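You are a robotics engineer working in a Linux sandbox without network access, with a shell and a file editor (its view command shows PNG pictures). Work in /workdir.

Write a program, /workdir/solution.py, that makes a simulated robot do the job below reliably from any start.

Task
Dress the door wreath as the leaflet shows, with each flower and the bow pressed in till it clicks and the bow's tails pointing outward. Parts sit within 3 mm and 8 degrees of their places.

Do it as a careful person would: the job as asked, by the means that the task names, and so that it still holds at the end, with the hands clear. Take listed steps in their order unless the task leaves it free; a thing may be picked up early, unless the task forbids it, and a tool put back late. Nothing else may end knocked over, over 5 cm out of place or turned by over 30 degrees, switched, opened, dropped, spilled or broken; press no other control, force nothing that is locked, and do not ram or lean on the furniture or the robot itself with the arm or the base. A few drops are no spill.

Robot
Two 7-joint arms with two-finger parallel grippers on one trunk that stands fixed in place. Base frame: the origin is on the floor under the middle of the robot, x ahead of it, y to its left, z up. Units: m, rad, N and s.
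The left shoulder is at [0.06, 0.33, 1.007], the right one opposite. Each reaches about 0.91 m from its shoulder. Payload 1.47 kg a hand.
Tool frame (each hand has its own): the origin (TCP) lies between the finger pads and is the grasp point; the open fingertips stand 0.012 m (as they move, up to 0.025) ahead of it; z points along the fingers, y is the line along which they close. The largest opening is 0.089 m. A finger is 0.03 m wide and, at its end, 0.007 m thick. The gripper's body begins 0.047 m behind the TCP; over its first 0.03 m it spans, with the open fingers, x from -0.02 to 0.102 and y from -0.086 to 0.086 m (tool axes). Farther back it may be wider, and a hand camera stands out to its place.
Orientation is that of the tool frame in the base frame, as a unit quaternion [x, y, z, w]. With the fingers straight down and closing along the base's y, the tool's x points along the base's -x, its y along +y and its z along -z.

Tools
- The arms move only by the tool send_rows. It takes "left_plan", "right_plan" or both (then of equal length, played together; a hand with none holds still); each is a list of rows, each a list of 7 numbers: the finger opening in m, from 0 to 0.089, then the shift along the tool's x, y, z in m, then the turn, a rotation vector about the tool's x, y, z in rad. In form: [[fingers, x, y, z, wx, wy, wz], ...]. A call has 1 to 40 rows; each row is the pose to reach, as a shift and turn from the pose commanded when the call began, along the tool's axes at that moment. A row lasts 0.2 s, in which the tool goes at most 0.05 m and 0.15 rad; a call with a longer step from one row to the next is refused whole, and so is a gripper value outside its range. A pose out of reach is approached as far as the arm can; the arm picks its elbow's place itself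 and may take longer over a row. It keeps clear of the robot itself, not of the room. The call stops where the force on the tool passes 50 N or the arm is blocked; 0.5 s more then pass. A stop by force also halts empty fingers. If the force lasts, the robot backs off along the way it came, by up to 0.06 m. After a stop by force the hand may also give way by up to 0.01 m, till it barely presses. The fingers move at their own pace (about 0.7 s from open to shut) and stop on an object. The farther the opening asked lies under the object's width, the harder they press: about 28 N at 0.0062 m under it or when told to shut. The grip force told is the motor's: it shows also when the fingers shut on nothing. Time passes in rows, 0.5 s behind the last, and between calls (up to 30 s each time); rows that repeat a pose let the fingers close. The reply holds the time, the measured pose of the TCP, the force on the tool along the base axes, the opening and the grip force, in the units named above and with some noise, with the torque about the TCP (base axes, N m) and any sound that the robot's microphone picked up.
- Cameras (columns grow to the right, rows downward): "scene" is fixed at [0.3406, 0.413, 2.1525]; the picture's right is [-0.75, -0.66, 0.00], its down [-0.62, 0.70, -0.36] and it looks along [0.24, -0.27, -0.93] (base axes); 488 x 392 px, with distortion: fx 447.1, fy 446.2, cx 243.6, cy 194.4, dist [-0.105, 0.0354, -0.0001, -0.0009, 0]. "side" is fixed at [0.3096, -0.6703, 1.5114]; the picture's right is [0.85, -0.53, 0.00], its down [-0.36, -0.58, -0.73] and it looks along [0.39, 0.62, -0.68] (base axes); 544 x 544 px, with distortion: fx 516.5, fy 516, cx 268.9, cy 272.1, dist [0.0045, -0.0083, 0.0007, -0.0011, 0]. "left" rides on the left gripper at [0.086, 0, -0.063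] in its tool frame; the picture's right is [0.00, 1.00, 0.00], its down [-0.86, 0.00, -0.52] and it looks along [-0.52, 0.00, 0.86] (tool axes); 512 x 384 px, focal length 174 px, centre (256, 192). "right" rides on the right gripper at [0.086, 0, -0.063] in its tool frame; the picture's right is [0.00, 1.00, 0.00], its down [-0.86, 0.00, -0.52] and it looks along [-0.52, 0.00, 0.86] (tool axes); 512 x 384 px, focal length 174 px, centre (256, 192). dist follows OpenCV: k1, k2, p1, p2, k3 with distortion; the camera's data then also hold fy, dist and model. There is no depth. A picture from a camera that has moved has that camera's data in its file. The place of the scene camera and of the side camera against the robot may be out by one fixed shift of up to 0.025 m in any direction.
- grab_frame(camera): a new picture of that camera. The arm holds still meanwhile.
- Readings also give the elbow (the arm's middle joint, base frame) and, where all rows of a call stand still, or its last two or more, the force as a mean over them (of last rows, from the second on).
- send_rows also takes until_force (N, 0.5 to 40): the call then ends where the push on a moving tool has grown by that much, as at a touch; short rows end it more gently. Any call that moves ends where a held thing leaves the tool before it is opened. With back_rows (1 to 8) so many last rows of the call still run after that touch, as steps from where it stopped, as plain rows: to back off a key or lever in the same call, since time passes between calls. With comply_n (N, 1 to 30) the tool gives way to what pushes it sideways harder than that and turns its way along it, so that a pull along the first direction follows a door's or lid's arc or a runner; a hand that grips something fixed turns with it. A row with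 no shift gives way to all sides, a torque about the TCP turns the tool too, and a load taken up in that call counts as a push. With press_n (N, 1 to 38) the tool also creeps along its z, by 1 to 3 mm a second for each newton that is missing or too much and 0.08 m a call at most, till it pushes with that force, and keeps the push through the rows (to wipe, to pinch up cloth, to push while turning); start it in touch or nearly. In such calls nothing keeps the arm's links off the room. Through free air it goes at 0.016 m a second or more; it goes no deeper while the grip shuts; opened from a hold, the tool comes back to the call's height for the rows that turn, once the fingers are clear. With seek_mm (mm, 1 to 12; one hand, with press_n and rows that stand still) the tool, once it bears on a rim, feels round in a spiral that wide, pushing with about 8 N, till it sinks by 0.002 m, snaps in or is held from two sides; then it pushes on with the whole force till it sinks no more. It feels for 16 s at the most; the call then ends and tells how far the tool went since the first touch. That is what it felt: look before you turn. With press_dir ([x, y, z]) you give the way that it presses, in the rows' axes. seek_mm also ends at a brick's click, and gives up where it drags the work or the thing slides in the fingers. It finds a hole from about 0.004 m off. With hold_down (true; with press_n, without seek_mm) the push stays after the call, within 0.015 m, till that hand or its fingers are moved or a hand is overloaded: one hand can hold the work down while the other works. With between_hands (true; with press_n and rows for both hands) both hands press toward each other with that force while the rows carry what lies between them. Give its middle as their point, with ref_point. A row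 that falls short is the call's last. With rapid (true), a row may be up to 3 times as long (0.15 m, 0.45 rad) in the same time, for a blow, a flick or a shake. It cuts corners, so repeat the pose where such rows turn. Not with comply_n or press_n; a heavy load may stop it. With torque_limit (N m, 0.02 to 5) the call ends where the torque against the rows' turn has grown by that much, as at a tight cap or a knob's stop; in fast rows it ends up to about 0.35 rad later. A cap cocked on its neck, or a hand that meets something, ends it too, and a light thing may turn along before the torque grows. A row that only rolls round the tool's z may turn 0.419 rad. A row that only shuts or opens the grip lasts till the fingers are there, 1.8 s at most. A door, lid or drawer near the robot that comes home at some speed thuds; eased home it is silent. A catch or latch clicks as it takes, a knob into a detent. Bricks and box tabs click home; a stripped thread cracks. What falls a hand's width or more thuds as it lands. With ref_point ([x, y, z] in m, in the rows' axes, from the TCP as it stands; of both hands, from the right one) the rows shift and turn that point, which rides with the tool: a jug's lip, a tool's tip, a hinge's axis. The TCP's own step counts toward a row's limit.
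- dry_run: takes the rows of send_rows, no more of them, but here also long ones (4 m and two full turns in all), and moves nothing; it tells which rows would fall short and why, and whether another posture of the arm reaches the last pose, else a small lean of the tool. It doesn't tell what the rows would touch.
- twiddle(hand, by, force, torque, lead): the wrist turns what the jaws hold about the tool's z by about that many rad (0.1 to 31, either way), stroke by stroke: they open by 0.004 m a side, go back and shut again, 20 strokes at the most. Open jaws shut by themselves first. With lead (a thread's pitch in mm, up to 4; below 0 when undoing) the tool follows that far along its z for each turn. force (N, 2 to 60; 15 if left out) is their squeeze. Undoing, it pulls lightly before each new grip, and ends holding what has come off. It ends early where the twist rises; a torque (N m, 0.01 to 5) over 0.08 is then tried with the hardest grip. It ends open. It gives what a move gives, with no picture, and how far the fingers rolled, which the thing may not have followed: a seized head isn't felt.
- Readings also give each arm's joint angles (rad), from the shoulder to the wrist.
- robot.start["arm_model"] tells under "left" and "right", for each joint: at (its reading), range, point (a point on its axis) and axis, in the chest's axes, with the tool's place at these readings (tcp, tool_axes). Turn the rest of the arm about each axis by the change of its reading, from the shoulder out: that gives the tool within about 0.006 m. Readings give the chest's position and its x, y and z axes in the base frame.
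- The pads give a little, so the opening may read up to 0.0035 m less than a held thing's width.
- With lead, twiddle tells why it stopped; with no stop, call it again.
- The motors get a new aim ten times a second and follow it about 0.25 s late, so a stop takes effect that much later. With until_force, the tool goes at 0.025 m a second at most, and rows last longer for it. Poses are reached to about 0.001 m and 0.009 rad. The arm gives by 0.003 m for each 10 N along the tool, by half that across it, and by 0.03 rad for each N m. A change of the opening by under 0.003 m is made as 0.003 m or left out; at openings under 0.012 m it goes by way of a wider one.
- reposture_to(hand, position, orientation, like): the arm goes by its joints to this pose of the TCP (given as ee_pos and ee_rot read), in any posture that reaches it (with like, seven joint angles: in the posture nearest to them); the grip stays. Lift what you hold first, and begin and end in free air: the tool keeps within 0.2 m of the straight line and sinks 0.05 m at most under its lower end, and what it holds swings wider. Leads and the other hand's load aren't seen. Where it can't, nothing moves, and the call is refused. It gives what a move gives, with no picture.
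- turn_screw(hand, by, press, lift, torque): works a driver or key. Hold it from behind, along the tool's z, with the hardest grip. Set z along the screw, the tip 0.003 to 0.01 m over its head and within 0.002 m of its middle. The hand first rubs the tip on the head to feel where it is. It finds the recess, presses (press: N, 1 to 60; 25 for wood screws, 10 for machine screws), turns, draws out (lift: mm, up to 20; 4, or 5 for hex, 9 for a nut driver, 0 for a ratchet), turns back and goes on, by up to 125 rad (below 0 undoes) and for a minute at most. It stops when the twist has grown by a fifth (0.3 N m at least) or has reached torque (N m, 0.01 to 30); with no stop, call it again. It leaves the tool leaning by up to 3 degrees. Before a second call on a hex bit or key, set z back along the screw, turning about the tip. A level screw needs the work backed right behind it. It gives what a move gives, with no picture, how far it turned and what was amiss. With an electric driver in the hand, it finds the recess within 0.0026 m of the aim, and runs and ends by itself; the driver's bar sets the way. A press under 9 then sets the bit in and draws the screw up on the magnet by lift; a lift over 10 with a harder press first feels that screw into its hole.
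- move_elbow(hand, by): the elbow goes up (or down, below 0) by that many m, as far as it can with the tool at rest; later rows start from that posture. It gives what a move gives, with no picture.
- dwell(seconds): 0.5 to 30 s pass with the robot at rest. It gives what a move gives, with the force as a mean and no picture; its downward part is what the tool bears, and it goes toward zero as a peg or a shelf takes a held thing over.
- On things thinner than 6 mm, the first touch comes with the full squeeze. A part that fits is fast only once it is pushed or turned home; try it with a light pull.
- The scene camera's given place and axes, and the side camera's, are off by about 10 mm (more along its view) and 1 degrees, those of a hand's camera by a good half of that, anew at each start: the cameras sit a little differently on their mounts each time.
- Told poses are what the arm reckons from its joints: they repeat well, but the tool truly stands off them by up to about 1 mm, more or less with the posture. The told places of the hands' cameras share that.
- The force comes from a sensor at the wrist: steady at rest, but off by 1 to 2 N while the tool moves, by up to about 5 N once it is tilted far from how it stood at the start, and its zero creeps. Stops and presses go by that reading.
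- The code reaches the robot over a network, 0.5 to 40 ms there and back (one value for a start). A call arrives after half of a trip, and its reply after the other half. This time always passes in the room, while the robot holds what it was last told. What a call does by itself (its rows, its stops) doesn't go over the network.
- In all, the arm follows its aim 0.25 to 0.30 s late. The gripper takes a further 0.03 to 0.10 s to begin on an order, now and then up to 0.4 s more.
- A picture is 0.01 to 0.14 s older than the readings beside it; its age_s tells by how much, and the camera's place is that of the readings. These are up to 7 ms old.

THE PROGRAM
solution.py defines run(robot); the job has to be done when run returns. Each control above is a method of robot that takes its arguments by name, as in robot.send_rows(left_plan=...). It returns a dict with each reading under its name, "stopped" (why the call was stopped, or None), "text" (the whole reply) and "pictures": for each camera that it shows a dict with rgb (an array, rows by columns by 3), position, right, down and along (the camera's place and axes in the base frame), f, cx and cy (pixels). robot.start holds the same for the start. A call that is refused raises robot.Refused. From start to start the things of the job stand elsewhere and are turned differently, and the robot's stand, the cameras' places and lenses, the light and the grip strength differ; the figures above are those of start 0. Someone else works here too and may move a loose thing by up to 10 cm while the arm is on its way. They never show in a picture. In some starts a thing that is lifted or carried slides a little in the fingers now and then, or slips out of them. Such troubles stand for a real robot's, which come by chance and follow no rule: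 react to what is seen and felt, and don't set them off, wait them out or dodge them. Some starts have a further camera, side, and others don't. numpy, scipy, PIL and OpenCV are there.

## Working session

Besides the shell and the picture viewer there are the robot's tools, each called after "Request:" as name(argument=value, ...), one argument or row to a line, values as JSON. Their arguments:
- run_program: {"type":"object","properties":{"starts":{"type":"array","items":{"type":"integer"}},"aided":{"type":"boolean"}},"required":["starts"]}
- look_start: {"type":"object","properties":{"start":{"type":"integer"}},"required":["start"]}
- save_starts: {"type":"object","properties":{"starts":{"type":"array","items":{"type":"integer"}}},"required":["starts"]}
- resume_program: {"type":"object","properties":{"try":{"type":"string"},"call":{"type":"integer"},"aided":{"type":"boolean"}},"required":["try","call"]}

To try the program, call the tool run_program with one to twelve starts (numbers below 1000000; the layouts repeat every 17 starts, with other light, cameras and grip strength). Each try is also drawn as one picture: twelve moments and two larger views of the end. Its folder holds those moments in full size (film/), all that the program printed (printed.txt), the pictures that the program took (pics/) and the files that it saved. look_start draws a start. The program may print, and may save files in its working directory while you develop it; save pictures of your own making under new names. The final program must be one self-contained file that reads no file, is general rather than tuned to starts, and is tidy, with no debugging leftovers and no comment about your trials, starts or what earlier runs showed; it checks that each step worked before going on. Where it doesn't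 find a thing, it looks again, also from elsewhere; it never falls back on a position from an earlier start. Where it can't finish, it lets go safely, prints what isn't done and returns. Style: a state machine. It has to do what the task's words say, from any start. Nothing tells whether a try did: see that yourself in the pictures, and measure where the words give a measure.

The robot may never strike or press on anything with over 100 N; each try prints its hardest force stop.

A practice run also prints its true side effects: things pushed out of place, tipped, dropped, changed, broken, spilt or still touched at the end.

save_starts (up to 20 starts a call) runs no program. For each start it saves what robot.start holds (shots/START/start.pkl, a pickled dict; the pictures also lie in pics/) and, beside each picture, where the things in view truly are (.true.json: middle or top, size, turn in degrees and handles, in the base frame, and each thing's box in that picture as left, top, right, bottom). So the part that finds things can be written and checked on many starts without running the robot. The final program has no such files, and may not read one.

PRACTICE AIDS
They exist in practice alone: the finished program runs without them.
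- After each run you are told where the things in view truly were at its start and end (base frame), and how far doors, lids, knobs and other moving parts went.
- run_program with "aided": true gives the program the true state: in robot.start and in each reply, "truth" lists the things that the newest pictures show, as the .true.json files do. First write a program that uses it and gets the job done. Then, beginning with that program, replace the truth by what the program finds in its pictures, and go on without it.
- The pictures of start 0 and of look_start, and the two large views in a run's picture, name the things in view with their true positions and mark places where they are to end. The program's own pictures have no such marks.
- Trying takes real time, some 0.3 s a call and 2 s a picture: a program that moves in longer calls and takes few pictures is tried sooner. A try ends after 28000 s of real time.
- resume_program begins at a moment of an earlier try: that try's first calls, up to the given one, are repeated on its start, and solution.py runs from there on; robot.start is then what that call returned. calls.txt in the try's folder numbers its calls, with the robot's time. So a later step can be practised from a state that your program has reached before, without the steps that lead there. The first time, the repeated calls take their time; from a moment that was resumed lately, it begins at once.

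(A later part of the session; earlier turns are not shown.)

```bash
cd /workdir && cat sol/*.py | sed -n 520,1100p
```

```text
    if np.any(np.abs(pixel - view.middle) > view.middle - 12):
        return None
    match = socket_match(view, chart)
    match[np.linalg.norm(chart.points - guess, axis=-1) > reach + 0.001] = 0
    top = chart.point(summit(match))
    return top if match.max() > 0.06 and apart(top, guess) < reach else None


def align_sockets(view, wreath, sockets, shift, spin, stretch):
    """The wreath, shifted, turned and scaled within these bounds to lie on the sockets seen."""
    chart = Chart(wreath.centre + 0.001 * UP, 0.16, 0.0006)
    match = cv2.GaussianBlur(cv2.dilate(np.clip(socket_match(view, chart), 0, 0.25), np.ones((3, 3))), (0, 0), 1.5)
    steps = np.arange(-shift, shift + 1e-6, 0.0015)
    shifts = np.array([(x, y, 0) for x in steps for y in steps])
    best = (-1, wreath)
    for change, scale in product(np.arange(-spin, spin + 1e-6, 0.01), np.arange(-stretch, stretch + 1e-6, 0.01)):
        trial = Wreath(wreath.centre, wreath.angle + change, wreath.radius * (1 + scale))
        scores = chart.lookup(match, trial.top(sockets) + shifts[:, None]).sum(1)
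        if scores.max() > best[0]:
            best = (scores.max(), Wreath(wreath.centre + shifts[scores.argmax()], trial.angle, trial.radius))
    return best[1]


def calibrate(arm, views, wreath):
    """Fit the arm's errors and the wreath's place to the sockets in several pictures.

    The unknowns are the shift and turn of the camera on its mount, the errors of the joints,
    and the wreath's centre, angle and radius.
    """
    def adopt(x):
        arm.mount, arm.joint_errors = CAMERA_MOUNT @ pose(x[:3], turn(x[3:6])), x[6:13]
        return Wreath(x[13:16], x[16], x[17])

    def errors(x):
        tops = adopt(x).top(every)
        return np.r_[(np.array([view.project(tops) for view in views]) - pixels)[seen].ravel(), (x - start) / leeway]

    every = np.arange(SOCKETS)
    x = start = np.r_[np.zeros(13), wreath.centre, wreath.angle, wreath.radius]
    leeway = np.r_[[0.04] * 3, [0.05] * 3, [0.012] * 7, [1.0] * 4, 0.0005]
    adopt(x)
    guesses = [align_sockets(view, wreath, every, 0.027, 0.1, 0.08) for view in views]
    for reach in (0.004, 0.003, 0.002):
        pixels = np.full((len(views), SOCKETS, 2), np.nan)
        for n, k in product(range(len(views)), every):
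            top = sight_socket(views[n], guesses[n].top(k), reach)
            if top is not None:
                pixels[n, k] = views[n].project(top)
        seen = np.isfinite(pixels[..., 0])
        if seen.mean() < 0.4:
            return None
        fit = least_squares(errors, x, loss="cauchy" if reach < 0.004 else "soft_l1", f_scale=0.4, x_scale=0.001)
        x = fit.x
        guesses = [adopt(x)] * len(views)
    misses = np.hypot(*fit.fun[:2 * seen.sum()].reshape(-1, 2).T)
    return guesses[0] if np.sum(misses < 0.7) > 0.4 * seen.size else None


# ---------------------------------------------------------------------------- the parts

@dataclass(eq=False)
class Hold:
    """A way to pinch a part."""
    height: float                   # of the pinch, on the stem's line
    width: float
    across: np.ndarray = None       # the line that the fingers close along; None: any, square to the stem
    floor: float = -np.inf          # the fingers stay between these heights of the part
    ceiling: float = np.inf
    depth: float = 0.007            # how far the fingertips best reach past the pinch
    skew: float = rad(12)           # how far the fingers may close off that line
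    force: float = 4.0              # the fingers stop closing once they press harder than this


@dataclass(eq=False)
class Kind:
    """A kind of part.  Its frame has the origin at the foot and z up the stem."""
    name: str
    colours: tuple                  # the first is the colour that it is found by
    pieces: list                    # convex pieces: (points, index of the colour or None)
    head: np.ndarray                # the middle of the first colour
    patch: float                    # the radius that this colour covers
    radius: float
    height: float
    holds: list
    lean: float = 0.0               # its tilt when it lies on its side
    round: bool = True              # whether it looks the same when turned about its stem
    seat: float = 0.020             # how far its foot ends below the top of the socket
    play: float = 0.0014            # how far off the socket's middle it still goes in

    @property
    def points(self):
        return np.concatenate([points for points, _ in self.pieces])


def lathe(*profile):
    """Points on rings, given as (radius, height) in mm."""
    circle = heading(np.arange(20) * np.pi / 10)
    return 0.001 * np.concatenate([r * circle + h * UP for r, h in profile])


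def mirrored(points):
    """A piece given in mm, and its mirror image across the part's x axis."""
    return [0.001 * np.array(points) * [1, side, 1] for side in (1, -1)]


STEM, CALYX = lathe((2.2, 0), (2.8, 1), (2.8, 20)), lathe((6, 20), (10.5, 25))
BY_THE_STEM = Hold(0.006, 0.006, ceiling=0.0195, depth=0.006)       # for a part that lies on its head


def gerbera(colour):
    petals, core = lathe((11, 25), (26.4, 27.2), (26.4, 28.7), (18, 32)), lathe((6.4, 33.3), (4, 35.3))
    return Kind(f"{colour} gerbera", (colour, "green"), [(STEM, 1), (CALYX, 1), (petals, 0), (core, None)],
                0.029 * UP, 0.025, 0.027, 0.036, [Hold(0.0275, 0.0515)], rad(47))


def rose(colour):
    petals = lathe((9, 24), (14.9, 28.2), (16.2, 33.6), (16.2, 38.9), (13.9, 42.8))
    return Kind(f"{colour} rose", (colour, "green"), [(STEM, 1), (lathe((6, 20), (9.5, 24)), 1), (petals, 0)],
                0.034 * UP, 0.016, 0.018, 0.044, [Hold(0.034, 0.0352, depth=0.009, skew=rad(35))], rad(63))


def daisy():
    petals, core = lathe((11, 25), (21.5, 26.8), (21.5, 28.3), (15, 31)), lathe((6.6, 33.1), (4, 35.5))
    return Kind("daisy", ("amber", "green"), [(STEM, 1), (CALYX, 1), (petals, None), (core, 0)],
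                0.034 * UP, 0.0063, 0.023, 0.036, [Hold(0.0275, 0.0433)], rad(53))


def collar():
    leaf = np.concatenate(mirrored([(10, 2.8, 1.7), (22, 7.6, 3), (31, 8.5, 3), (36, 7.1, 2.5), (39.1, 2, 2.5)]))
    pieces = [(leaf @ turn(UP * k * 2 * np.pi / 7).T, 0) for k in range(7)]
    pieces += [(lathe((9.6, 0), (9.6, 10)), 0), (lathe((6.6, 7.1)), None)]
    holds = [Hold(0.0085, 0.0215, floor=0.0036, depth=0.004, skew=rad(6), force=15)]
    return Kind("collar", ("green",), pieces, 0.003 * UP, 0.033, 0.039, 0.010, holds,
                round=False, seat=0.011, play=0.0009)


def bow():
    """The tails point along its x axis."""
    loop = [(x * side, y, z) for side in (1, -1)
            for x, y, z in [(4.3, 6, 26), (4.3, 6, 33), (9, 22, 24.8), (9, 22, 38.5), (12.1, 29.5, 31)]]
    tail = [(5, 0, 24.9), (5, 7.7, 24.9), (31.8, 12.7, 24.2)]
    blue = mirrored(loop) + mirrored(tail + [(37.4, 7.2, 24.2)]) + mirrored(tail + [(32.6, 20.3, 24.2)])
    blue.append(0.001 * np.array(list(product((-6.3, 6.3), (-6, 6), (23, 36.6)))))
    holds = [Hold(0.031, 0.0595, np.array([0.0, 1, 0]), skew=rad(15)),
             Hold(0.032, 0.015, np.array([1.0, 0, 0]), floor=0.027, depth=0.004, skew=rad(15))]
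    return Kind("bow", ("blue", "green"), [(points, 0) for points in blue] + [(STEM, 1), (lathe((5, 20), (7, 23)), 1)],
                np.array([0.005, 0, 0.029]), 0.03, 0.036, 0.038, holds, rad(33), round=False)


COLLAR, DAISY, BOW = collar(), daisy(), bow()
YELLOW, RED, PINK, PURPLE = gerbera("yellow"), gerbera("red"), rose("pink"), rose("purple")
KINDS = (COLLAR, YELLOW, RED, PINK, PURPLE, DAISY, BOW)
BOW_BACK_LEAN = rad(69)             # its tilt when it lies with the tails up

# The leaflet, step by step: what goes on which socket.
LEAFLET = [(COLLAR, 1), (COLLAR, 4), (COLLAR, 11), (COLLAR, 8),
           (YELLOW, 11), (RED, 8), (YELLOW, 1), (RED, 4),
           (PINK, 2), (PURPLE, 5), (PINK, 10), (PURPLE, 7),
           (DAISY, 12), (DAISY, 9), (DAISY, 0), (DAISY, 3),
           (BOW, 6)]


# ---------------------------------------------------------------------------- seeing parts

def spot_parts(view, kind, table):
    """Rough places of the heads of this kind that a picture shows, each with how clear it is."""
    chart = Chart([0.71, view.camera[1, 3], table + min(kind.head[2], 0.026)], (0.27, 0.4), 0.002)
    rgb = view.sample(chart.points)
    patch = shade(rgb, kind.colours[0])
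    match = chart.rings(patch, (0, 0.9 * kind.patch, 1.0), (kind.patch + 0.005, kind.patch + 0.012, -0.8))
    if kind is DAISY:               # its core or, from behind, its calyx among white petals
        tinted = 1 - shade(rgb, "white")
        calyx = chart.rings(shade(rgb, "green"), (0, 0.008, 0.6)) - chart.rings(tinted, (0.015, 0.025, 1.5))
        match = np.maximum(match - chart.rings(tinted, (0.009, 0.015, 0.6)), calyx)
    if kind.name.endswith("rose"):
        match -= chart.rings(shade(rgb, "red"), (0, 0.02, 1.0))
    peaks = np.argwhere((match == cv2.dilate(match, np.ones((21, 21)))) & (match > 0.24))
    return [(chart.point(peak), match[tuple(peak)]) for peak in peaks]


def smoothed(image, blur):
    return cv2.GaussianBlur(image, (0, 0), blur)


class Window:
    """A square cut from a picture round a part, for matching the part's outline.

    Poses are taken in `frame`: the base frame, or the tool frame of a hand that holds the part.
    `beside` lists other parts, with their poses in the base frame, that are not to be taken for this one.
    """
    HALF, CELL, FINE = 52, 0.001, 4

    def __init__(self, view, kind, centre, frame=np.eye(4), stem_only=False, beside=()):
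        camera = view.camera
        sight = carry(frame, centre) - camera[:3, 3]
        camera = pose(camera[:3, 3], turn(swing(camera[:3, 2], unit(sight))) @ camera[:3, :3])
        self.kind, self.depth, self.stem_only = kind, np.linalg.norm(sight), stem_only
        self.from_frame = np.linalg.inv(camera) @ frame
        self.v, self.u = (np.mgrid[-self.HALF:self.HALF, -self.HALF:self.HALF] + 0.5) * self.CELL
        self.rgb = view.sample(carry(camera, np.dstack([self.u, self.v, np.full_like(self.u, self.depth)])))
        self.seen = np.dstack([shade(self.rgb, colour) for colour in kind.colours])
        hidden = cv2.dilate(cv2.erode(blackness(self.rgb), np.ones((2, 2))), np.ones((4, 4)))
        self.weight = np.dstack([1 - hidden] * len(kind.colours))
        self.weight[..., 0] *= not stem_only
        for (other, part), (n, colour) in product(beside, enumerate(kind.colours)):
            if any({colour, other.colours[0]} <= group for group in LOOK_ALIKE):
                covered = self.outline([other.points], np.linalg.inv(frame) @ part)
                self.weight[..., n] *= 1 - cv2.dilate(covered, disc(3))

    def paint(self, pieces, part):
        """Convex pieces as the camera would see them, each in the layer that it names."""
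        local = self.from_frame @ part
        canvas = np.zeros((2 * self.HALF * self.FINE,) * 2 + (3,), np.uint8)
        pieces = [(carry(local, points), layer) for points, layer in pieces]
        for points, layer in sorted(pieces, key=lambda piece: -np.linalg.norm(piece[0].mean(0))):
            cells = points[:, :2] / np.maximum(points[:, 2:], 0.01) * self.depth / self.CELL + self.HALF
            hull = cv2.convexHull(np.round(8 * (cells * self.FINE - 0.5)).astype(np.int32))
            cv2.fillConvexPoly(canvas, hull, [255 * (layer == k) for k in range(3)], cv2.LINE_8, 3)
        return cv2.resize(canvas, (2 * self.HALF,) * 2, interpolation=cv2.INTER_AREA) * np.float32(1 / 255)

    def outline(self, bodies, part=np.eye(4)):
        return self.paint([(np.array(points), 0) for points in bodies], part)[..., 0]

    def draw(self, part):
        return self.paint(self.kind.pieces, part)[..., :len(self.kind.colours)]

    def errors(self, part, blur):
        return smoothed((self.draw(part) - self.seen) * self.weight, blur).ravel()

    def overlap(self, part):
        """How well, from 0 to 1, the drawn part and the colours in and near it agree."""
        drawn = self.draw(part)
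        near = cv2.dilate(drawn, np.ones((9, 9))).reshape(drawn.shape) * self.weight
        return np.sum(np.minimum(drawn, self.seen) * near) / (np.sum(np.maximum(drawn, self.seen) * near) + 1)

    def texture(self):
        """The fine pattern of light and dark, evened out for the lighting."""
        grey = np.log(self.rgb.sum(-1) + 0.1)
        detail = smoothed(grey, 0.7) - smoothed(grey, 2.5)
        return detail / np.sqrt(smoothed(detail ** 2, 4) + 1e-4)

    def ray(self):
        """A point of the part, with the camera's place and the plane square to its sight of that point."""
        point, patch = (0.016 * UP, 0.016) if self.stem_only else (self.kind.head, self.kind.patch)
        colour = (self.seen * self.weight)[..., int(self.stem_only)] ** 2
        if self.kind is DAISY and not self.stem_only:
            colour = colour * cv2.blur(shade(self.rgb, "white"), (25, 25)) ** 3
        middle = np.zeros(2)
        for margin in (0.02, 0.012, 0.006, 0.004):
            mass = colour * (np.hypot(self.u - middle[0], self.v - middle[1]) < patch + margin) + 1e-9
            middle = np.array([np.sum(mass * self.u), np.sum(mass * self.v)]) / mass.sum()
        camera = np.linalg.inv(self.from_frame)
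        line = camera[:3, :3] @ unit(np.r_[middle, self.depth])
        return point, camera[:3, 3], np.eye(3) - np.outer(line, line)


class Fit:
    """A part's pose as matched to some windows."""

    def __init__(self, windows, part):
        self.windows, self.part, self.kind = windows, part, windows[0].kind

    def errors(self, blur):
        return np.concatenate([window.errors(self.part, blur) for window in self.windows])

    def misfit(self, blur=1.5):
        return float(np.sum(self.errors(blur) ** 2))

    def overlaps(self):
        return np.array([window.overlap(self.part) for window in self.windows])

    def nudged(self, shift=(0, 0, 0), spin=(0, 0, 0)):
        """The fit with the part moved along, and turned about, its own axes at its head."""
        head = pose(self.kind.head)
        return Fit(self.windows, self.part @ head @ pose(shift, turn(spin)) @ np.linalg.inv(head))

    def refined(self, blurs, tilting=True):
        """A better fit nearby, by one damped Gauss-Newton step for each blur."""
        def tried(change):
            return fit.nudged(change[:3], change[3:])

        steps = np.diag([0.0006] * 3 + [0.035] * 3)[[True] * 3 + [tilting] * 2 + [not self.kind.round]]
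        fit = self
        for blur in blurs:
            slopes = np.array([tried(step / 2).errors(blur) - tried(-step / 2).errors(blur) for step in steps])
            change = np.linalg.solve(slopes @ slopes.T + 0.01 * np.eye(len(steps)), -slopes @ fit.errors(blur))
            change *= 8 / max(8, np.abs(change).max())
            fit = min((tried(share * change @ steps) for share in (0, 0.5, 1, 2)), key=lambda f: f.misfit(blur))
        return fit


def best_fit(open_windows, kind, guess, rotations, tilting=True):
< truncated lines 293-306 >
...[:1]
    best = min((trial.refined((2.5, 2.5, 1.5), tilting) for trial in trials), key=Fit.misfit)
    return best.refined((1.5, 0.8, 0.8, 0.8), tilting)


SPINS = [turn(UP * angle) for angle in np.arange(16) * np.pi / 8]


def upright_turns(kind):
    if kind is COLLAR:
        return [turn(UP * angle) for angle in np.arange(5) * 2 * np.pi / 35]
    return SPINS[:1] if kind.round else SPINS


def resting_turns(kind):
    """Rotations in which a part may have come to rest."""
    leans = [] if kind is COLLAR else [(0, kind.lean)]
    if kind.round:                  # on its rim
        leans.append((0, rad(90)))
    if kind is BOW:                 # on its back, on either loop, or on its head
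        leans += [(0, -BOW_BACK_LEAN), *rad([(47, 0), (-47, 0), (0, 170)])]
    flipped = [turn([np.pi, 0, 0])] if kind.round else []
    return upright_turns(kind) + flipped + [spin @ turn([*lean, 0]) for lean in leans for spin in SPINS]


def fit_resting(views, kind, guess, beside, tilting=True):
    """Match a part that lies or stands near `guess`; a slight tilt counts only if it shows clearly."""
    fit = best_fit(lambda head: [Window(view, kind, head, beside=beside) for view in views], kind, guess,
                   resting_turns(kind) if tilting else upright_turns(kind), tilting)
    if tilting and tilt(fit.part) < rad(22):
        righting = fit.part[:3, :3].T @ swing(fit.part[:3, 2], UP)
        upright = fit.nudged(spin=righting).refined((0.8, 0.8), tilting=False)
        if upright.misfit(0.8) < 1.3 * fit.misfit(0.8):
            return upright
    return fit


def finger_bodies(gap):
    """The ends of the fingers, as convex pieces in the tool frame."""
    blade = [(0.011, 0), (0.0138, -0.0012), (0.015, -0.004), (0.015, -0.045)], 0.007
    rib = [(0.003, -0.008), (0.009, -0.014), (0.009, -0.045)], 0.012
    inner, tip = gap / 2 + 0.0005, fingertip(gap)
    return [[(edge * x, side * (inner + y), tip + z) for x, z in profile for y in (0, thick) for edge in (1, -1)]
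            for profile, thick in (blade, rib) for side in (1, -1)]


def on_fingers(view, tool, gap, kind):
    """The tool's pose, shifted across the line of sight to where a picture shows its fingers."""
    tip = fingertip(gap)
    ends = list(product((-0.02, 0.02), (-gap / 2 - 0.016, gap / 2 + 0.016), (tip + 0.004, tip - 0.014)))
    for _ in range(3):
        window = Window(view, kind, tip * UP, tool)
        light = np.minimum(window.rgb.max(-1) + 0.5 * window.seen.max(-1), 0.7)
        edges = (smoothed(light, 1.5) - light) * cv2.erode(np.float32(light > 0), np.ones((9, 9)))
        drawn = window.outline(finger_bodies(gap))
        pattern = (smoothed(drawn, 0.6) - smoothed(drawn, 1.5)) * window.outline([ends])
        down, right = summit(cv2.matchTemplate(edges, pattern[4:-4, 4:-4], cv2.TM_CCORR)) - 4
        tool = tool @ pose(0.9 * window.CELL * np.array([right, down, 0]) @ window.from_frame[:3, :3])
    return tool


def fit_held(kind, expected, gap, shots, beside):
    """A held part's pose in the tool frame, and how well each picture agrees.

    `shots` pairs pictures, the holder's own first, with the holder's poses.  The other hand's
    camera sees petals and ribbon edge-on, where they have no clear outline, so it goes by the stem.
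    """
    def open_windows(head):
        windows = [Window(view, kind, head, frame, n > 0 and kind is not COLLAR, beside)
                   for n, ((view, _), frame) in enumerate(zip(shots, frames))]
        for window in windows:
            if window.stem_only:
                window.weight *= 1 - window.outline(finger_bodies(gap))[..., None]
        return windows

    frames = [on_fingers(view, tool, gap, kind) for view, tool in shots]
    spins = (0,) if kind.round else (0, -0.3, 0.3)
    rotations = [turn([0, pitch, 0]) @ expected[:3, :3] @ turn(UP * spin)
                 for pitch in (0, -0.3, 0.3, -0.6, 0.6, -0.9, 0.9) for spin in spins]
    fit = best_fit(open_windows, kind, carry(expected, kind.head), rotations)
    return np.linalg.inv(shots[0][1]) @ frames[0] @ fit.part, fit.overlaps()


def likeness(kind, held, before, now):
    """How alike, up to 1, a held part looks in two of the holder's pictures."""
    first, second = (Window(view, kind, carry(held, kind.head), view.tool) for view in (before, now))
    inside = cv2.erode(first.outline([points for points, _ in kind.pieces], held), np.ones((3, 3))) > 0.9
    one, other = first.texture()[inside], second.texture()[inside]
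    return one @ other / (np.linalg.norm(one) * np.linalg.norm(other) + 1e-6)


# ---------------------------------------------------------------------------- planning

RACK_HEIGHT, PLATE_HEIGHT = 0.020, 0.009
FINGER_HALF_WIDTH = 0.015
APPROACH = 0.035        # the straight way down to a part, and up again
RELEASE = 0.008         # how much wider than a part the fingers open to let it go
DETOUR = 4.0            # the cost of laying a part down and taking it anew
DRAG_LENGTH = 0.045
PINCH_DEPTHS = (0.004, 0.0055, 0.007, 0.009, 0.0005, -0.003, -0.006)    # of the fingertips past the pinch
PINCH_SIDES = (0, -0.006, 0.006, -0.0105, 0.0105)                       # of the pinch off the fingers' middle


def hand_points(closed, opened):
    """Points on the hand's outside in the tool frame, with the fingers anywhere between two gaps."""
    tip = fingertip(closed)
    end = [(x, tip) for x in (-0.011, -0.005, 0, 0.005, 0.011)]
    end += [(side * x, tip - back) for side in (1, -1) for x, back in ((0.014, 0.001), (0.015, 0.004))]
    points = [(x, y, z) for x, z in end for y in (closed / 2 + 0.001, opened / 2 + 0.002, opened / 2 + 0.007)]
    points += [(x, y, tip - back) for x in (-0.015, 0, 0.015) for back in (0.009, 0.016, 0.026)
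               for y in (closed / 2 + 0.001, opened / 2 + 0.012)]
    points += [(x, opened / 2 + out, z) for x in (-0.018, 0.018) for out, z in ((0.025, -0.015), (0.05, -0.045))]
    points += [(x, y, z) for x, half, z in ((0.024, 0.052, -0.047), (-0.024, 0.052, -0.047), (0.102, 0.013, -0.047),
                                            (-0.056, 0.021, -0.078), (-0.056, 0.021, -0.098), (-0.056, 0.021, -0.116),
                                            (-0.05, 0.04, -0.16), (-0.055, 0.05, -0.22)) for y in (0, half / 2, half)]
    return np.concatenate([np.array(points) * [1, side, 1] for side in (1, -1)])


class Relief:
    """The heights of the things round a place."""

    def __init__(self, centre, wreath, placed):
        self.table = wreath.table
        self.chart = Chart([*centre[:2], self.table], 0.2, 0.002)
        self.heights = np.full(self.chart.points.shape[:2], self.table, np.float32)
        self.from_middle = self.distance(wreath.centre)
        self.add(self.from_middle < 0.147, self.table + PLATE_HEIGHT)
        self.add((self.from_middle > 0.083) & (self.from_middle < 0.147), self.table + RACK_HEIGHT)
        for socket in range(SOCKETS):
            self.add(self.distance(wreath.top(socket)) < 0.007, wreath.top(socket)[2])
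        for kind, socket in placed:
            top = wreath.top(socket)
            self.add(self.distance(top) < kind.radius, top[2] - kind.seat + kind.height)

    def distance(self, point):
        return np.linalg.norm(self.chart.points[..., :2] - point[:2], axis=-1)

    def add(self, mask, height):
        grown = cv2.dilate(mask.astype(np.uint8), np.ones((3, 3))) > 0
        self.heights[grown] = np.maximum(self.heights[grown], height)

    def hull(self, cells):
        mask = np.zeros(self.heights.shape, np.uint8)
        return cv2.fillConvexPoly(mask, cv2.convexHull(np.round(cells[:, ::-1]).astype(np.int32)), 1)

    def add_seen(self, views, kind, part, others):
        """Add the racks, and the loose parts of the kinds `others`, that all the pictures agree on."""
        def agreed(colour, rise):
            shots = [view.sample(self.chart.points + rise * UP) for view in views]
            shades = np.array([shade(rgb, colour) for rgb in shots])
            hidden = np.array([blackness(rgb) for rgb in shots])
            return (np.maximum(shades, hidden).min(0) > 0.5) & (shades.max(0) > 0.5)

        def cleaned(mask, size=3):
            off_wreath = (mask & (self.from_middle > 0.15)).astype(np.uint8)
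            return cv2.morphologyEx(off_wreath, cv2.MORPH_OPEN, np.ones((size, size)))

        count, labels = cv2.connectedComponents(cleaned(agreed("wood", RACK_HEIGHT), 5))
        for label in range(1, count):
            self.add(self.hull(np.argwhere(labels == label)), self.table + RACK_HEIGHT)
        own = cv2.dilate(self.hull(self.chart.index(carry(part, kind.points))), np.ones((5, 5))) > 0
        for other in others:
            rises = (0.003,) if other is COLLAR else (0.016, 0.023, 0.03, 0.037)
            mask = cleaned(np.any([agreed(other.colours[0], rise) for rise in rises], axis=0) & ~own)
            if other is DAISY:          # only its small core has a colour
                gerberas = cv2.dilate(cv2.morphologyEx(mask, cv2.MORPH_OPEN, disc(6)), disc(5))
                mask = cv2.dilate(mask * (1 - gerberas), disc(8)) * ~own
            self.add(mask, self.table + other.height + (0 if other is COLLAR else 0.004))

    def clearance(self, positions, rotations, points):
        """For each pose, the height of its lowest point over what is under that point."""
        world = positions[:, None] + points @ rotations.transpose(0, 2, 1)
        return np.min(world[..., 2] - self.chart.lookup(self.heights, world), axis=1)


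def attitudes(first_twist, least_pitch):
    """Tool axes for a grid of twists, pitches (from `least_pitch`, in degrees) and rolls."""
    angles = rad(list(product(range(0, 360, 10), range(least_pitch, 66, 5), range(-25, 26, 5))))
    level = Rotation.from_rotvec((first_twist + angles[:, :1]) * UP).as_matrix() @ attitude(0.0)
    return level @ Rotation.from_rotvec(angles[:, [2, 1]] @ np.eye(3)[:2]).as_matrix()


def reach_cost(arm, positions, rotations, lift, least_pitch=rad(-31)):
    """How awkward each tool pose is for the arm, there and lifted; infinite if out of its reach."""
    fingers = rotations[:, :, 2]
    slack = np.minimum(arm.slack(positions, fingers), arm.slack(positions + lift * UP, fingers))
    level = rotations[:, :, 0] + fingers * rotations[:, 2:, 0] / (1.0001 - fingers[:, 2:])
    twist = np.abs(wrapped(bearing(level) - arm.azimuth(positions)))
    pitch, roll = np.arcsin(rotations[:, 2, 0]), np.abs(np.arcsin(rotations[:, 2, 1]))
    cost = (ramp(slack, 0.015, 0.0) ** 2 + 0.4 * (twist / rad(90)) ** 2 + 0.3 * (pitch / rad(45)) ** 2
            + 2 * ramp(pitch, rad(48), rad(68)) + ramp(pitch, rad(-10), rad(-30)) + 0.5 * (roll / rad(20)) ** 2)
    possible = (slack > 0.0012) & (twist < TWIST_RANGE) & (fingers[:, 2] < -np.cos(rad(68))) & (pitch > least_pitch)
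    return np.where(possible, cost, np.inf)


@dataclass
class Grasp:
    """A tool pose to take a part from, and the opening to come down with."""
    hold: Hold
    tool: np.ndarray
    opening: float
    cost: float

    def above(self):
        """Where the fingers start from: straight up, as far as they can with the part between them."""
        closing = self.tool[:3, 1]
        return moved(self.tool, APPROACH * unit(UP - closing * closing[2]))

    def is_like(self, other):
        cosine = (np.sum(self.tool[:3, :3] * other.tool[:3, :3]) - 1) / 2
        return cosine > np.cos(rad(22)) and apart(self.tool[:3, 3], other.tool[:3, 3]) < 0.025


def pinched_width(points, positions, rotations, tip):
    """For each tool pose, how wide these points are where the finger pads meet them."""
    x, y, z = np.moveaxis((points - positions[:, None]) @ rotations, -1, 0)
    y = y * (np.abs(x) < FINGER_HALF_WIDTH - 0.002) * (z < tip - 0.002)
    return 2 * np.minimum(y.max(1), -y.min(1))


def grasps_by(hold, arm, kind, part, relief, rotations):
    """The best grasp with this hold for each of the tool's rotations that allows one."""
    axis, tip, closing = part[:3, 2], fingertip(hold.width), rotations[:, :, 1]
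    if hold.across is None:
        skew = np.arcsin(np.minimum(np.abs(closing @ axis), 1))
    else:
        skew = np.arccos(np.minimum(np.abs(closing @ part[:3, :3] @ hold.across), 1))
    rotations, skew = rotations[skew < hold.skew], skew[skew < hold.skew]
    best, chosen = np.full(len(rotations), np.inf), {}
    for depth, side in product(PINCH_DEPTHS, PINCH_SIDES):
        positions = carry(part, hold.height * UP) - rotations @ [side, 0, tip - depth]
        cost = (reach_cost(arm, positions, rotations, APPROACH)
                + 1.5 * (skew / hold.skew) ** 2 + 3 * (skew / rad(30)) ** 2
                + 0.6 * (side / 0.0105) ** 2 + 1.5 * ((depth - hold.depth) / 0.005) ** 2)
        if depth < 0.004:           # a last resort, for a round head that lies in a narrow place
            live = np.flatnonzero((cost < best) & (best > DETOUR))
            widths = np.zeros(len(cost))
            widths[live] = pinched_width(carry(part, kind.points), positions[live], rotations[live], tip)
            cost = np.where((widths > 0.83 * hold.width) & kind.round, cost + DETOUR, np.inf)
        for spare in (0.014, 0.008):
            live = np.flatnonzero(cost < best)
            points = hand_points(hold.width, hold.width + spare)
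            clearance = relief.clearance(positions[live], rotations[live], points)
            fingers = points[points[:, 2] > -0.02]
            heights = fingers @ (axis @ rotations[live]).T + (positions[live] - part[:3, 3]) @ axis
            clearance[(heights.min(0) < hold.floor) | (heights.max(0) > hold.ceiling)] = -1
            total = cost[live] + ramp(clearance, 0.004, 0.0) + (0.014 - spare) / 0.008
            for n, value in zip(live[clearance > 0.0005], total[clearance > 0.0005]):
                if value < best[n]:
                    best[n], chosen[n] = value, Grasp(hold, pose(positions[n], rotations[n]), hold.width + spare, value)
    return [chosen[n] for n in sorted(chosen)]


def plan_grasps(arm, kind, part, relief, failed):
    """Ways to take a part, other than those that have failed, the best first."""
    if kind is BOW:
        line = bearing(part[:3, 0])
    else:
        line = bearing(part[:3, 2]) if tilt(part) > rad(20) else arm.azimuth(part[:3, 3])
    rotations = attitudes(line, least_pitch=-30)
    holds = kind.holds + [BY_THE_STEM] if kind is not COLLAR and on_its_head(part) else kind.holds
    grasps = [grasp for hold in holds for grasp in grasps_by(hold, arm, kind, part, relief, rotations)
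              if not any(map(grasp.is_like, failed))]
    return sorted(grasps, key=lambda grasp: grasp.cost)


@dataclass
class Placing:
    """A tool pose with the held part's foot at the top of its socket, and how deep it may go."""
    tool: np.ndarray
    depth: float
    cost: float


def plan_placings(arm, kind, held, gap, wreath, socket, relief):
    """Ways to put a held part on its socket, the best first; `held` is its pose in the tool frame."""
```

```bash
cd /workdir && cat sol/*.py | sed -n 1100,1440p
```

```text
    """Ways to put a held part on its socket, the best first; `held` is its pose in the tool frame."""
    spins = rad(np.arange(0, 360, 10))
    upright = Rotation.from_rotvec(np.outer(wreath.outward(socket) + spins, UP)).as_matrix()
    rotations = upright @ held[:3, :3].T
    positions = wreath.top(socket) - rotations @ held[:3, 3]
    spare = relief.clearance(positions, rotations, hand_points(gap, gap + RELEASE)) - 0.002
    cost = reach_cost(arm, positions - 0.012 * UP, rotations, 0.03) + 1.5 * ramp(spare, min(kind.seat, 0.014), 0.005)
    if kind is BOW:
        cost[1:] += 1.5             # it would have to be turned in its socket
    return [Placing(pose(positions[n], rotations[n]), min(spare[n], kind.seat - 0.004), cost[n])
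            for n in np.argsort(cost) if np.isfinite(cost[n]) and spare[n] > 0.006]


def stem_pitch(held):
    """The tool's pitch at which a held part stands most nearly upright."""
    return np.arctan2(held[0, 2], -held[2, 2])


def best_grasps(arm, kind, part, relief, failed, wreath, socket, round_socket):
    """Grasps, each with the cost of both taking and placing the part, the best first."""
    found, lowest = [], np.inf
    for grasp in plan_grasps(arm, kind, part, relief, failed):
        if grasp.cost > lowest + 0.5:
            break
        held = np.linalg.inv(grasp.tool) @ part
        placings = plan_placings(arm, kind, held, grasp.hold.width, wreath, socket, round_socket)
        least_tilt = abs(stem_pitch(held) - np.clip(stem_pitch(held), rad(-45), rad(65)))
        detour = DETOUR + 12 * ramp(least_tilt, rad(70), rad(100))      # beyond that it falls on its head
        onward = min(placings[0].cost, detour) if placings else detour
        found.append(replace(grasp, cost=grasp.cost + onward))
        lowest = min(lowest, found[-1].cost)
    return sorted(found, key=lambda grasp: grasp.cost)


def plan_setdowns(arm, kind, held, gap, spot, relief):
    """Ways to lay a held part down on a spot, as (cost, tool pose, pose that it comes to rest in)."""
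    rotations = attitudes(0.0, least_pitch=-50)
    turned = rotations @ held[:3, :3]
    lean = np.arccos(np.clip(turned[:, 2, 2], -1, 1))
    tails_up = (turned[:, 2, 0] > 0) & (kind is BOW)
    resting_lean = np.where(tails_up, BOW_BACK_LEAN, kind.lean)
    lowest = np.min(turned[:, 2] @ kind.points.T, axis=1)
    feet = spot - turned @ (0.6 * kind.head) * [1, 1, 0] - np.outer(lowest, UP)
    positions = feet - rotations @ held[:3, 3]
    cost = reach_cost(arm, positions, rotations, APPROACH, rad(-51)) + 20 * ramp(lean, rad(75), rad(90))
    cost += ((lean - resting_lean) / rad(20 if kind.lean else 5)) ** 2
    live = np.flatnonzero(np.isfinite(cost))
    drop = np.maximum(0.002 - relief.clearance(positions[live], rotations[live], hand_points(gap, gap + RELEASE)), 0)
    positions[live, 2] += drop
    cost[live] += (drop / 0.004) ** 2
    directions = np.round(bearing(turned[:, :, 2]) / rad(30)) % 12 * (kind.lean > 0)
    outcomes, setdowns = directions + 12 * tails_up, []
    for outcome in np.unique(outcomes[np.isfinite(cost)]):
        n = np.argmin(np.where(outcomes == outcome, cost, np.inf))
        resting = turn(UP * directions[n] * rad(30)) @ turn([0, resting_lean[n], 0]) @ turn(UP * np.pi * tails_up[n])
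        foot = spot - resting @ (0.6 * kind.head) * [1, 1, 0] - UP * np.min(kind.points @ resting[2])
        setdowns.append((cost[n], pose(positions[n], rotations[n]), pose(foot, resting)))
    return setdowns


def fingertip_on(point, rotation):
    """The tool pose in which the shut fingers rest on a point."""
    corner = [-0.011 * (rotation[2, 0] > 0.01), 0, fingertip(0) - 0.004]
    return pose(point + 0.004 * UP - rotation @ corner, rotation)


def plan_drag(arm, kind, part, relief, wreath):
    """A tool pose with the shut fingers on top of a part, and a shift to where it can be taken; or None."""
    def is_open(shift):
        spare = relief.clearance(part[:3, 3] + np.outer([0.6, 1], shift), part[None, :3, :3], kind.points)
        x, y, _ = head + shift - wreath.centre
        return spare.min() > -0.004 and min(x + TABLE_FRONT, TABLE_HALF_LENGTH - abs(y)) > 0.06

    def grasp_cost(shift):
        return min((grasp.cost for grasp in plan_grasps(arm, kind, moved(part, shift), relief, ())), default=np.inf)

    def is_top(point):
        return points[np.linalg.norm((points - point)[:, :2], axis=1) < 0.012, 2].max() < point[2] + 0.0015

    points, head = carry(part, kind.points), carry(part, kind.head)
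    shifts = filter(is_open, DRAG_LENGTH * heading(arm.azimuth(head) + rad([180, 135, 225, 90, 270, 45, 315, 0])))
    rotations = np.array([attitude(arm.azimuth(head), pitch) for pitch in rad(range(0, 61, 5))])
    if tilt(part) < rad(15) and relief.chart.lookup(relief.heights, head) > part[2, 3] + 0.012:
        return None                 # it stands in a hole
    for shift in sorted(shifts, key=grasp_cost):
        for top in sorted(filter(is_top, points), key=lambda top: 0.3 * apart(top, head - shift / 2) - top[2]):
            starts, cost = np.array([fingertip_on(top, rotation)[:3, 3] for rotation in rotations]), 0
            for positions in (starts, starts + shift / 2, starts + shift):
                clear = relief.clearance(positions, rotations, hand_points(0, 0)) > 0.001
                cost = cost + np.where(clear, reach_cost(arm, positions - 0.003 * UP, rotations, APPROACH), np.inf)
            if np.isfinite(cost).any():
                return pose(starts[cost.argmin()], rotations[cost.argmin()]), shift
    return None


# ---------------------------------------------------------------------------- the job

# Places to look over the table from, as (x, y on the arm's side, z, twist and pitch in degrees).
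SURVEYS = [
    [(0.50, 0.52, 1.0, 0, 40), (0.50, 0.28, 1.0, 0, 40), (0.50, 0.04, 1.0, 0, 40)],
    [(0.66, 0.60, 0.96, 0, 32), (0.68, 0.40, 0.96, 0, 32), (0.68, 0.20, 0.96, 0, 32), (0.52, 0.08, 0.96, 0, 25)],
    [(0.50, 0.58, 0.94, 30, 20), (0.50, 0.40, 0.94, 0, 15), (0.50, 0.22, 0.94, 0, 15), (0.66, 0.06, 0.94, -40, 30)],
]
# Calibration pictures are taken in unlike postures of the arm, so that each joint's error shows.
# With each posture go places: twist and pitch in degrees, distance, and how far short they aim.
CALIBRATION = [
    ((-2.0, -0.6, 2.3, 1.8, 0.7, 0.7, -0.4), [(65, 30, 0.2, 0.03), (-40, 0, 0.2, 0.05), (0, 42, 0.2, 0.03)]),
    ((2.6, -0.7, -2.0, 1.8, -0.9, 0.9, 0.5), [(40, 0, 0.2, 0.05), (-65, 30, 0.2, 0.03), (0, 25, 0.17, 0.06)]),
    ((-0.2, 0.6, 0.8, 1.8, -0.7, 0.8, 0.4), [(65, 30, 0.2, 0.03), (40, 0, 0.2, 0.05), (-65, 30, 0.2, 0.03)]),
]
SIGHTS = rad([70, 82, 60, 70])      # the bearings along which a held part is looked at, try by try
MOST_STATES = 70            # to go through for one part
GOOD_MATCH = 0.45           # the least overlap of a drawn part with its picture
NEARBY = 0.14               # how far round its last place a part is looked for
# Where to try a part round the measured place of its socket: rings of six, in steps of the part's play.
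TAPS = [radius * heading(rad(first + angle)) for radius, first in ((1, 0), (1.75, 30), (2, 0))
        for angle in (180, 120, 240, 0, 60, 300)]


class State(Enum):
    PREPARE = auto()        # find the wreath and calibrate both hand cameras on it
    NEXT = auto()           # take the leaflet's next line
    SEARCH = auto()         # find a part of that kind
    INSPECT = auto()        # see from close by how it lies
    PICK = auto()
    DRAG = auto()           # bring it with a fingertip to where the hand has reach and room to take it
    MEASURE = auto()        # see with the other hand how it sits in the fingers
    STAGE = auto()          # lay it down in the wreath's middle, to take it in a better way
    INSERT = auto()
    CHECK = auto()          # see that it stands in its socket
    ALIGN = auto()          # turn the bow's tails outward
    PRESS = auto()
    TICK = auto()           # tick the line off
    REVIEW = auto()         # look over the finished wreath
    RECOVER = auto()
    FINISH = auto()
    END = auto()


@dataclass
class Step:
    """A line of the leaflet, and how far the work on it has come."""
    kind: Kind
    socket: int
    spot: np.ndarray = None         # the rough place of its head
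    part: np.ndarray = None         # its pose where it rests
    views: list = None              # the pictures that show it there
    held: np.ndarray = None         # its pose in the tool frame
    portrait: View = None           # the holder's picture of it when that pose was measured
    failed: list = field(default_factory=list)      # grasps that did not work
    taps: cycle = field(default_factory=lambda: cycle(TAPS))
    states: int = 0
    troubles: int = 0
    searches: int = 0
    doubts: int = 0                 # close looks in a row that did not show it
    stagings: int = 0
    measurings: int = 0             # since it was picked
    alignings: int = 0
    pressings: int = 0
    clicks: int = None              # how many had been heard before it went in


class Job:
    def __init__(self, robot):
        self.link = Link(robot)
        self.arms = [Arm(self.link, "left"), Arm(self.link, "right")]
        self.wreaths = {}
        self.placed, self.shortfalls = [], []
        self.step = Step(*LEAFLET[0])
        self.overviews, self.visited = [], []

    def run(self):
        state = State.PREPARE
        while state is not State.END:
            self.step.states += 1
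            if self.step.states > MOST_STATES:
                state = State.FINISH
            try:
                state = getattr(self, state.name.lower())()
            except (Trouble, ValueError, cv2.error) as trouble:         # the last two: a fit that breaks down
                print(f"{self.step.kind.name}, {state.name.lower()}: {trouble}")
                self.step.troubles += 1
                state = State.RECOVER

    # ------------------------------------------------------------------------ helpers

    @property
    def wreath(self):
        return self.wreaths[self.arm]

    def other(self, arm):
        return self.arms[1 - self.arms.index(arm)]

    def take(self, arm):
        """Work with this arm, with the other one out of its way."""
        self.other(arm).park()
        self.arm = arm

    def taker(self, spot):
        """The arm that is best placed to take a part from this spot to the step's socket."""
        top = self.wreath.top(self.step.socket)
        return min(self.arms, key=lambda arm: apart(spot, arm.shoulder) + 0.3 * apart(top, arm.shoulder))

    def survey(self, arm, places):
        self.take(arm)
        views = []
        for x, y, z, twist, pitch in places:
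            place = pose([x, y * arm.sign, z], attitude(rad(twist) * arm.sign, rad(pitch)))
            arm.travel(arm.within_reach(place), within=0.02)
            views.append(arm.look())
        return views

    def spots(self, views):
        """Loose parts of the wanted kind in these pictures, each with how clear it is."""
        kind, wreath = self.step.kind, self.wreath
        taken = [(wreath.top(socket), other.radius + 0.008) for other, socket in self.placed
                 if other is not COLLAR or kind is COLLAR]
        brass = [(wreath.top(socket), 0.015) for socket in range(SOCKETS)]      # is a little like a daisy's core

        def loose(spot, clear):
            barred = taken + brass if kind is DAISY and clear < 0.4 else taken
            on_table = abs(spot[1] - wreath.centre[1]) < TABLE_HALF_LENGTH
            return on_table and all(apart(spot, top) > reach for top, reach in barred)

        return [found for view in views for found in spot_parts(view, kind, wreath.table) if loose(*found)]

    def close_up(self, target, back, side):
        arm, azimuth = self.arm, self.arm.azimuth(target)
        pitch = rad(np.interp(apart(target, arm.shoulder), [0.7, 0.85], [20, 42]))
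        aim = target - back * heading(azimuth) + side * heading(azimuth + np.pi / 2)
        arm.travel(arm.viewpoint(aim, 0.15, attitude(azimuth, pitch), self.wreath.table + 0.11), within=0.01)
        return arm.look()

    def round_part(self, others):
        step = self.step
        relief = Relief(step.spot, self.wreath, self.placed)
        relief.add_seen(step.views, step.kind, step.part, others)
        return relief

    def round_socket(self):
        return Relief(self.wreath.top(self.step.socket), self.wreath, self.placed)

    def placings(self):
        arm, step = self.arm, self.step
        return plan_placings(arm, step.kind, step.held, arm.gap + 0.002, self.wreath, step.socket, self.round_socket())

    def grasps(self, arm, part, relief, failed=()):
        step = self.step
        return best_grasps(arm, step.kind, part, relief, failed, self.wreath, step.socket, self.round_socket())

    def can_place(self):
        """Whether the held part can go to its socket without being laid down and taken anew."""
        placings = self.placings()
        return bool(placings) and (placings[0].cost < DETOUR or self.step.stagings > 0)

    def clicked(self):
        return self.step.clicks is not None and self.link.clicks > self.step.clicks

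    def beside(self):
        return [(kind, self.wreath.seated(kind, socket)) for kind, socket in self.placed]

    def stands_in_socket(self, views):
        """Whether these pictures show the step's part upright in its socket; if so, note its pose."""
        step = self.step
        seated = carry(self.wreath.seated(step.kind, step.socket), step.kind.head)
        fit = fit_resting(views, step.kind, seated, self.beside(), tilting=False)
        head = carry(fit.part, step.kind.head)
        proud = head[2] - seated[2]
        if fit.overlaps().min() < GOOD_MATCH or not -0.005 < proud < 0.55 * step.kind.seat:
            return False
        if apart(fit.part[:3, 3], self.wreath.top(step.socket)) > 0.005:
            return False
        step.part, step.spot = fit.part, head
        return True

    def once_in_socket(self):
        """What is next for a part that stands in its socket."""
        step = self.step
        if step.kind is BOW and step.alignings < 4:
            if abs(self.tails_error()) > rad(6 if step.pressings or step.alignings > 1 else 3):
                return State.ALIGN
        if step.kind is COLLAR or self.clicked() or step.pressings > 2:
            return State.TICK
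        return State.PRESS

    def tails_error(self):
        return wrapped(self.wreath.outward(self.step.socket) - bearing(self.step.part[:3, 0]))

    def sight(self, placing):
        """Find the step's socket with the hand turned as it will be, and follow any move of the wreath."""
        arm, socket = self.arm, self.step.socket
        lifted = moved(placing.tool, 0.045 * UP)
        twist, pitch, _ = attitude_angles(lifted[:3, :3])
        slant = np.clip(pitch, rad(-5), rad(20))
        if self.wreath.top(socket)[0] < self.wreath.centre[0] - 0.05:       # keep the part back from the table's edge
            lifted, slant = pose(lifted[:3, 3], attitude(twist)), rad(20)
        empty = np.setdiff1d(np.arange(SOCKETS), [filled for kind, filled in self.placed if kind is not COLLAR])
        for aside, play in ((0, 0), (rad(-12), 0.003), (rad(12), 0.006)):
            line = lifted[:3, :3] @ turn([0, -slant - aside, 0]) @ UP
            span = self.wreath.top(socket) - carry(lifted, CAMERA_MOUNT[:3, 3])
            arm.travel(arm.within_reach(moved(lifted, span - line * span[2] / line[2]), 0.004), within=0.01)
            view = arm.look()
            top = sight_socket(view, align_sockets(view, self.wreath, empty, play, 0.2, 0).top(socket), 0.004)
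            if top is not None:
                break
        else:
            raise Trouble("its socket is not to be seen")
        spin = wrapped(bearing(top - self.wreath.centre) - self.wreath.outward(socket))
        shift = top - replace(self.wreath, angle=self.wreath.angle + spin).top(socket)
        for wreath in self.wreaths.values():
            wreath.centre, wreath.angle = wreath.centre + shift, wreath.angle + spin

    def rise(self, height=APPROACH):
        self.arm.move(self.arm.within_reach(moved(self.arm.pose, height * UP), 0.0005), step=0.012, within=np.inf)

    def let_go(self):
        self.arm.set_gap(self.arm.gap + 0.002 + RELEASE)
        self.step.held = None
        self.rise()

    def seize(self, grasps):
        """Take the part by the first of these grasps that the arm can do."""
        arm, step = self.arm, self.step
        if not grasps:
            step.failed, step.spot = [], None
            raise Trouble("there is no room to take it")
        grasp = next((grasp for grasp in grasps[:4] if arm.get_to(grasp.above(), grasp.tool)), None)
        step.failed.append(grasp or grasps[0])
        if grasp is None:
            raise Trouble("the arm cannot get to it")
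        arm.set_gap(grasp.opening)
        if Window(arm.look(), step.kind, carry(step.part, step.kind.head)).overlap(step.part) < 0.3:
            raise Trouble("it is no longer where it was seen")
        arm.move(grasp.above(), within=0.001)
        if arm.feel(grasp.tool):
            if arm.miss(grasp.tool) > 0.0035:
                raise Trouble("the fingers met something on the way down")
            arm.move(moved(arm.pose, 0.001 * UP))
        if not arm.grip(grasp.hold):
            arm.set_gap(grasp.opening)
```

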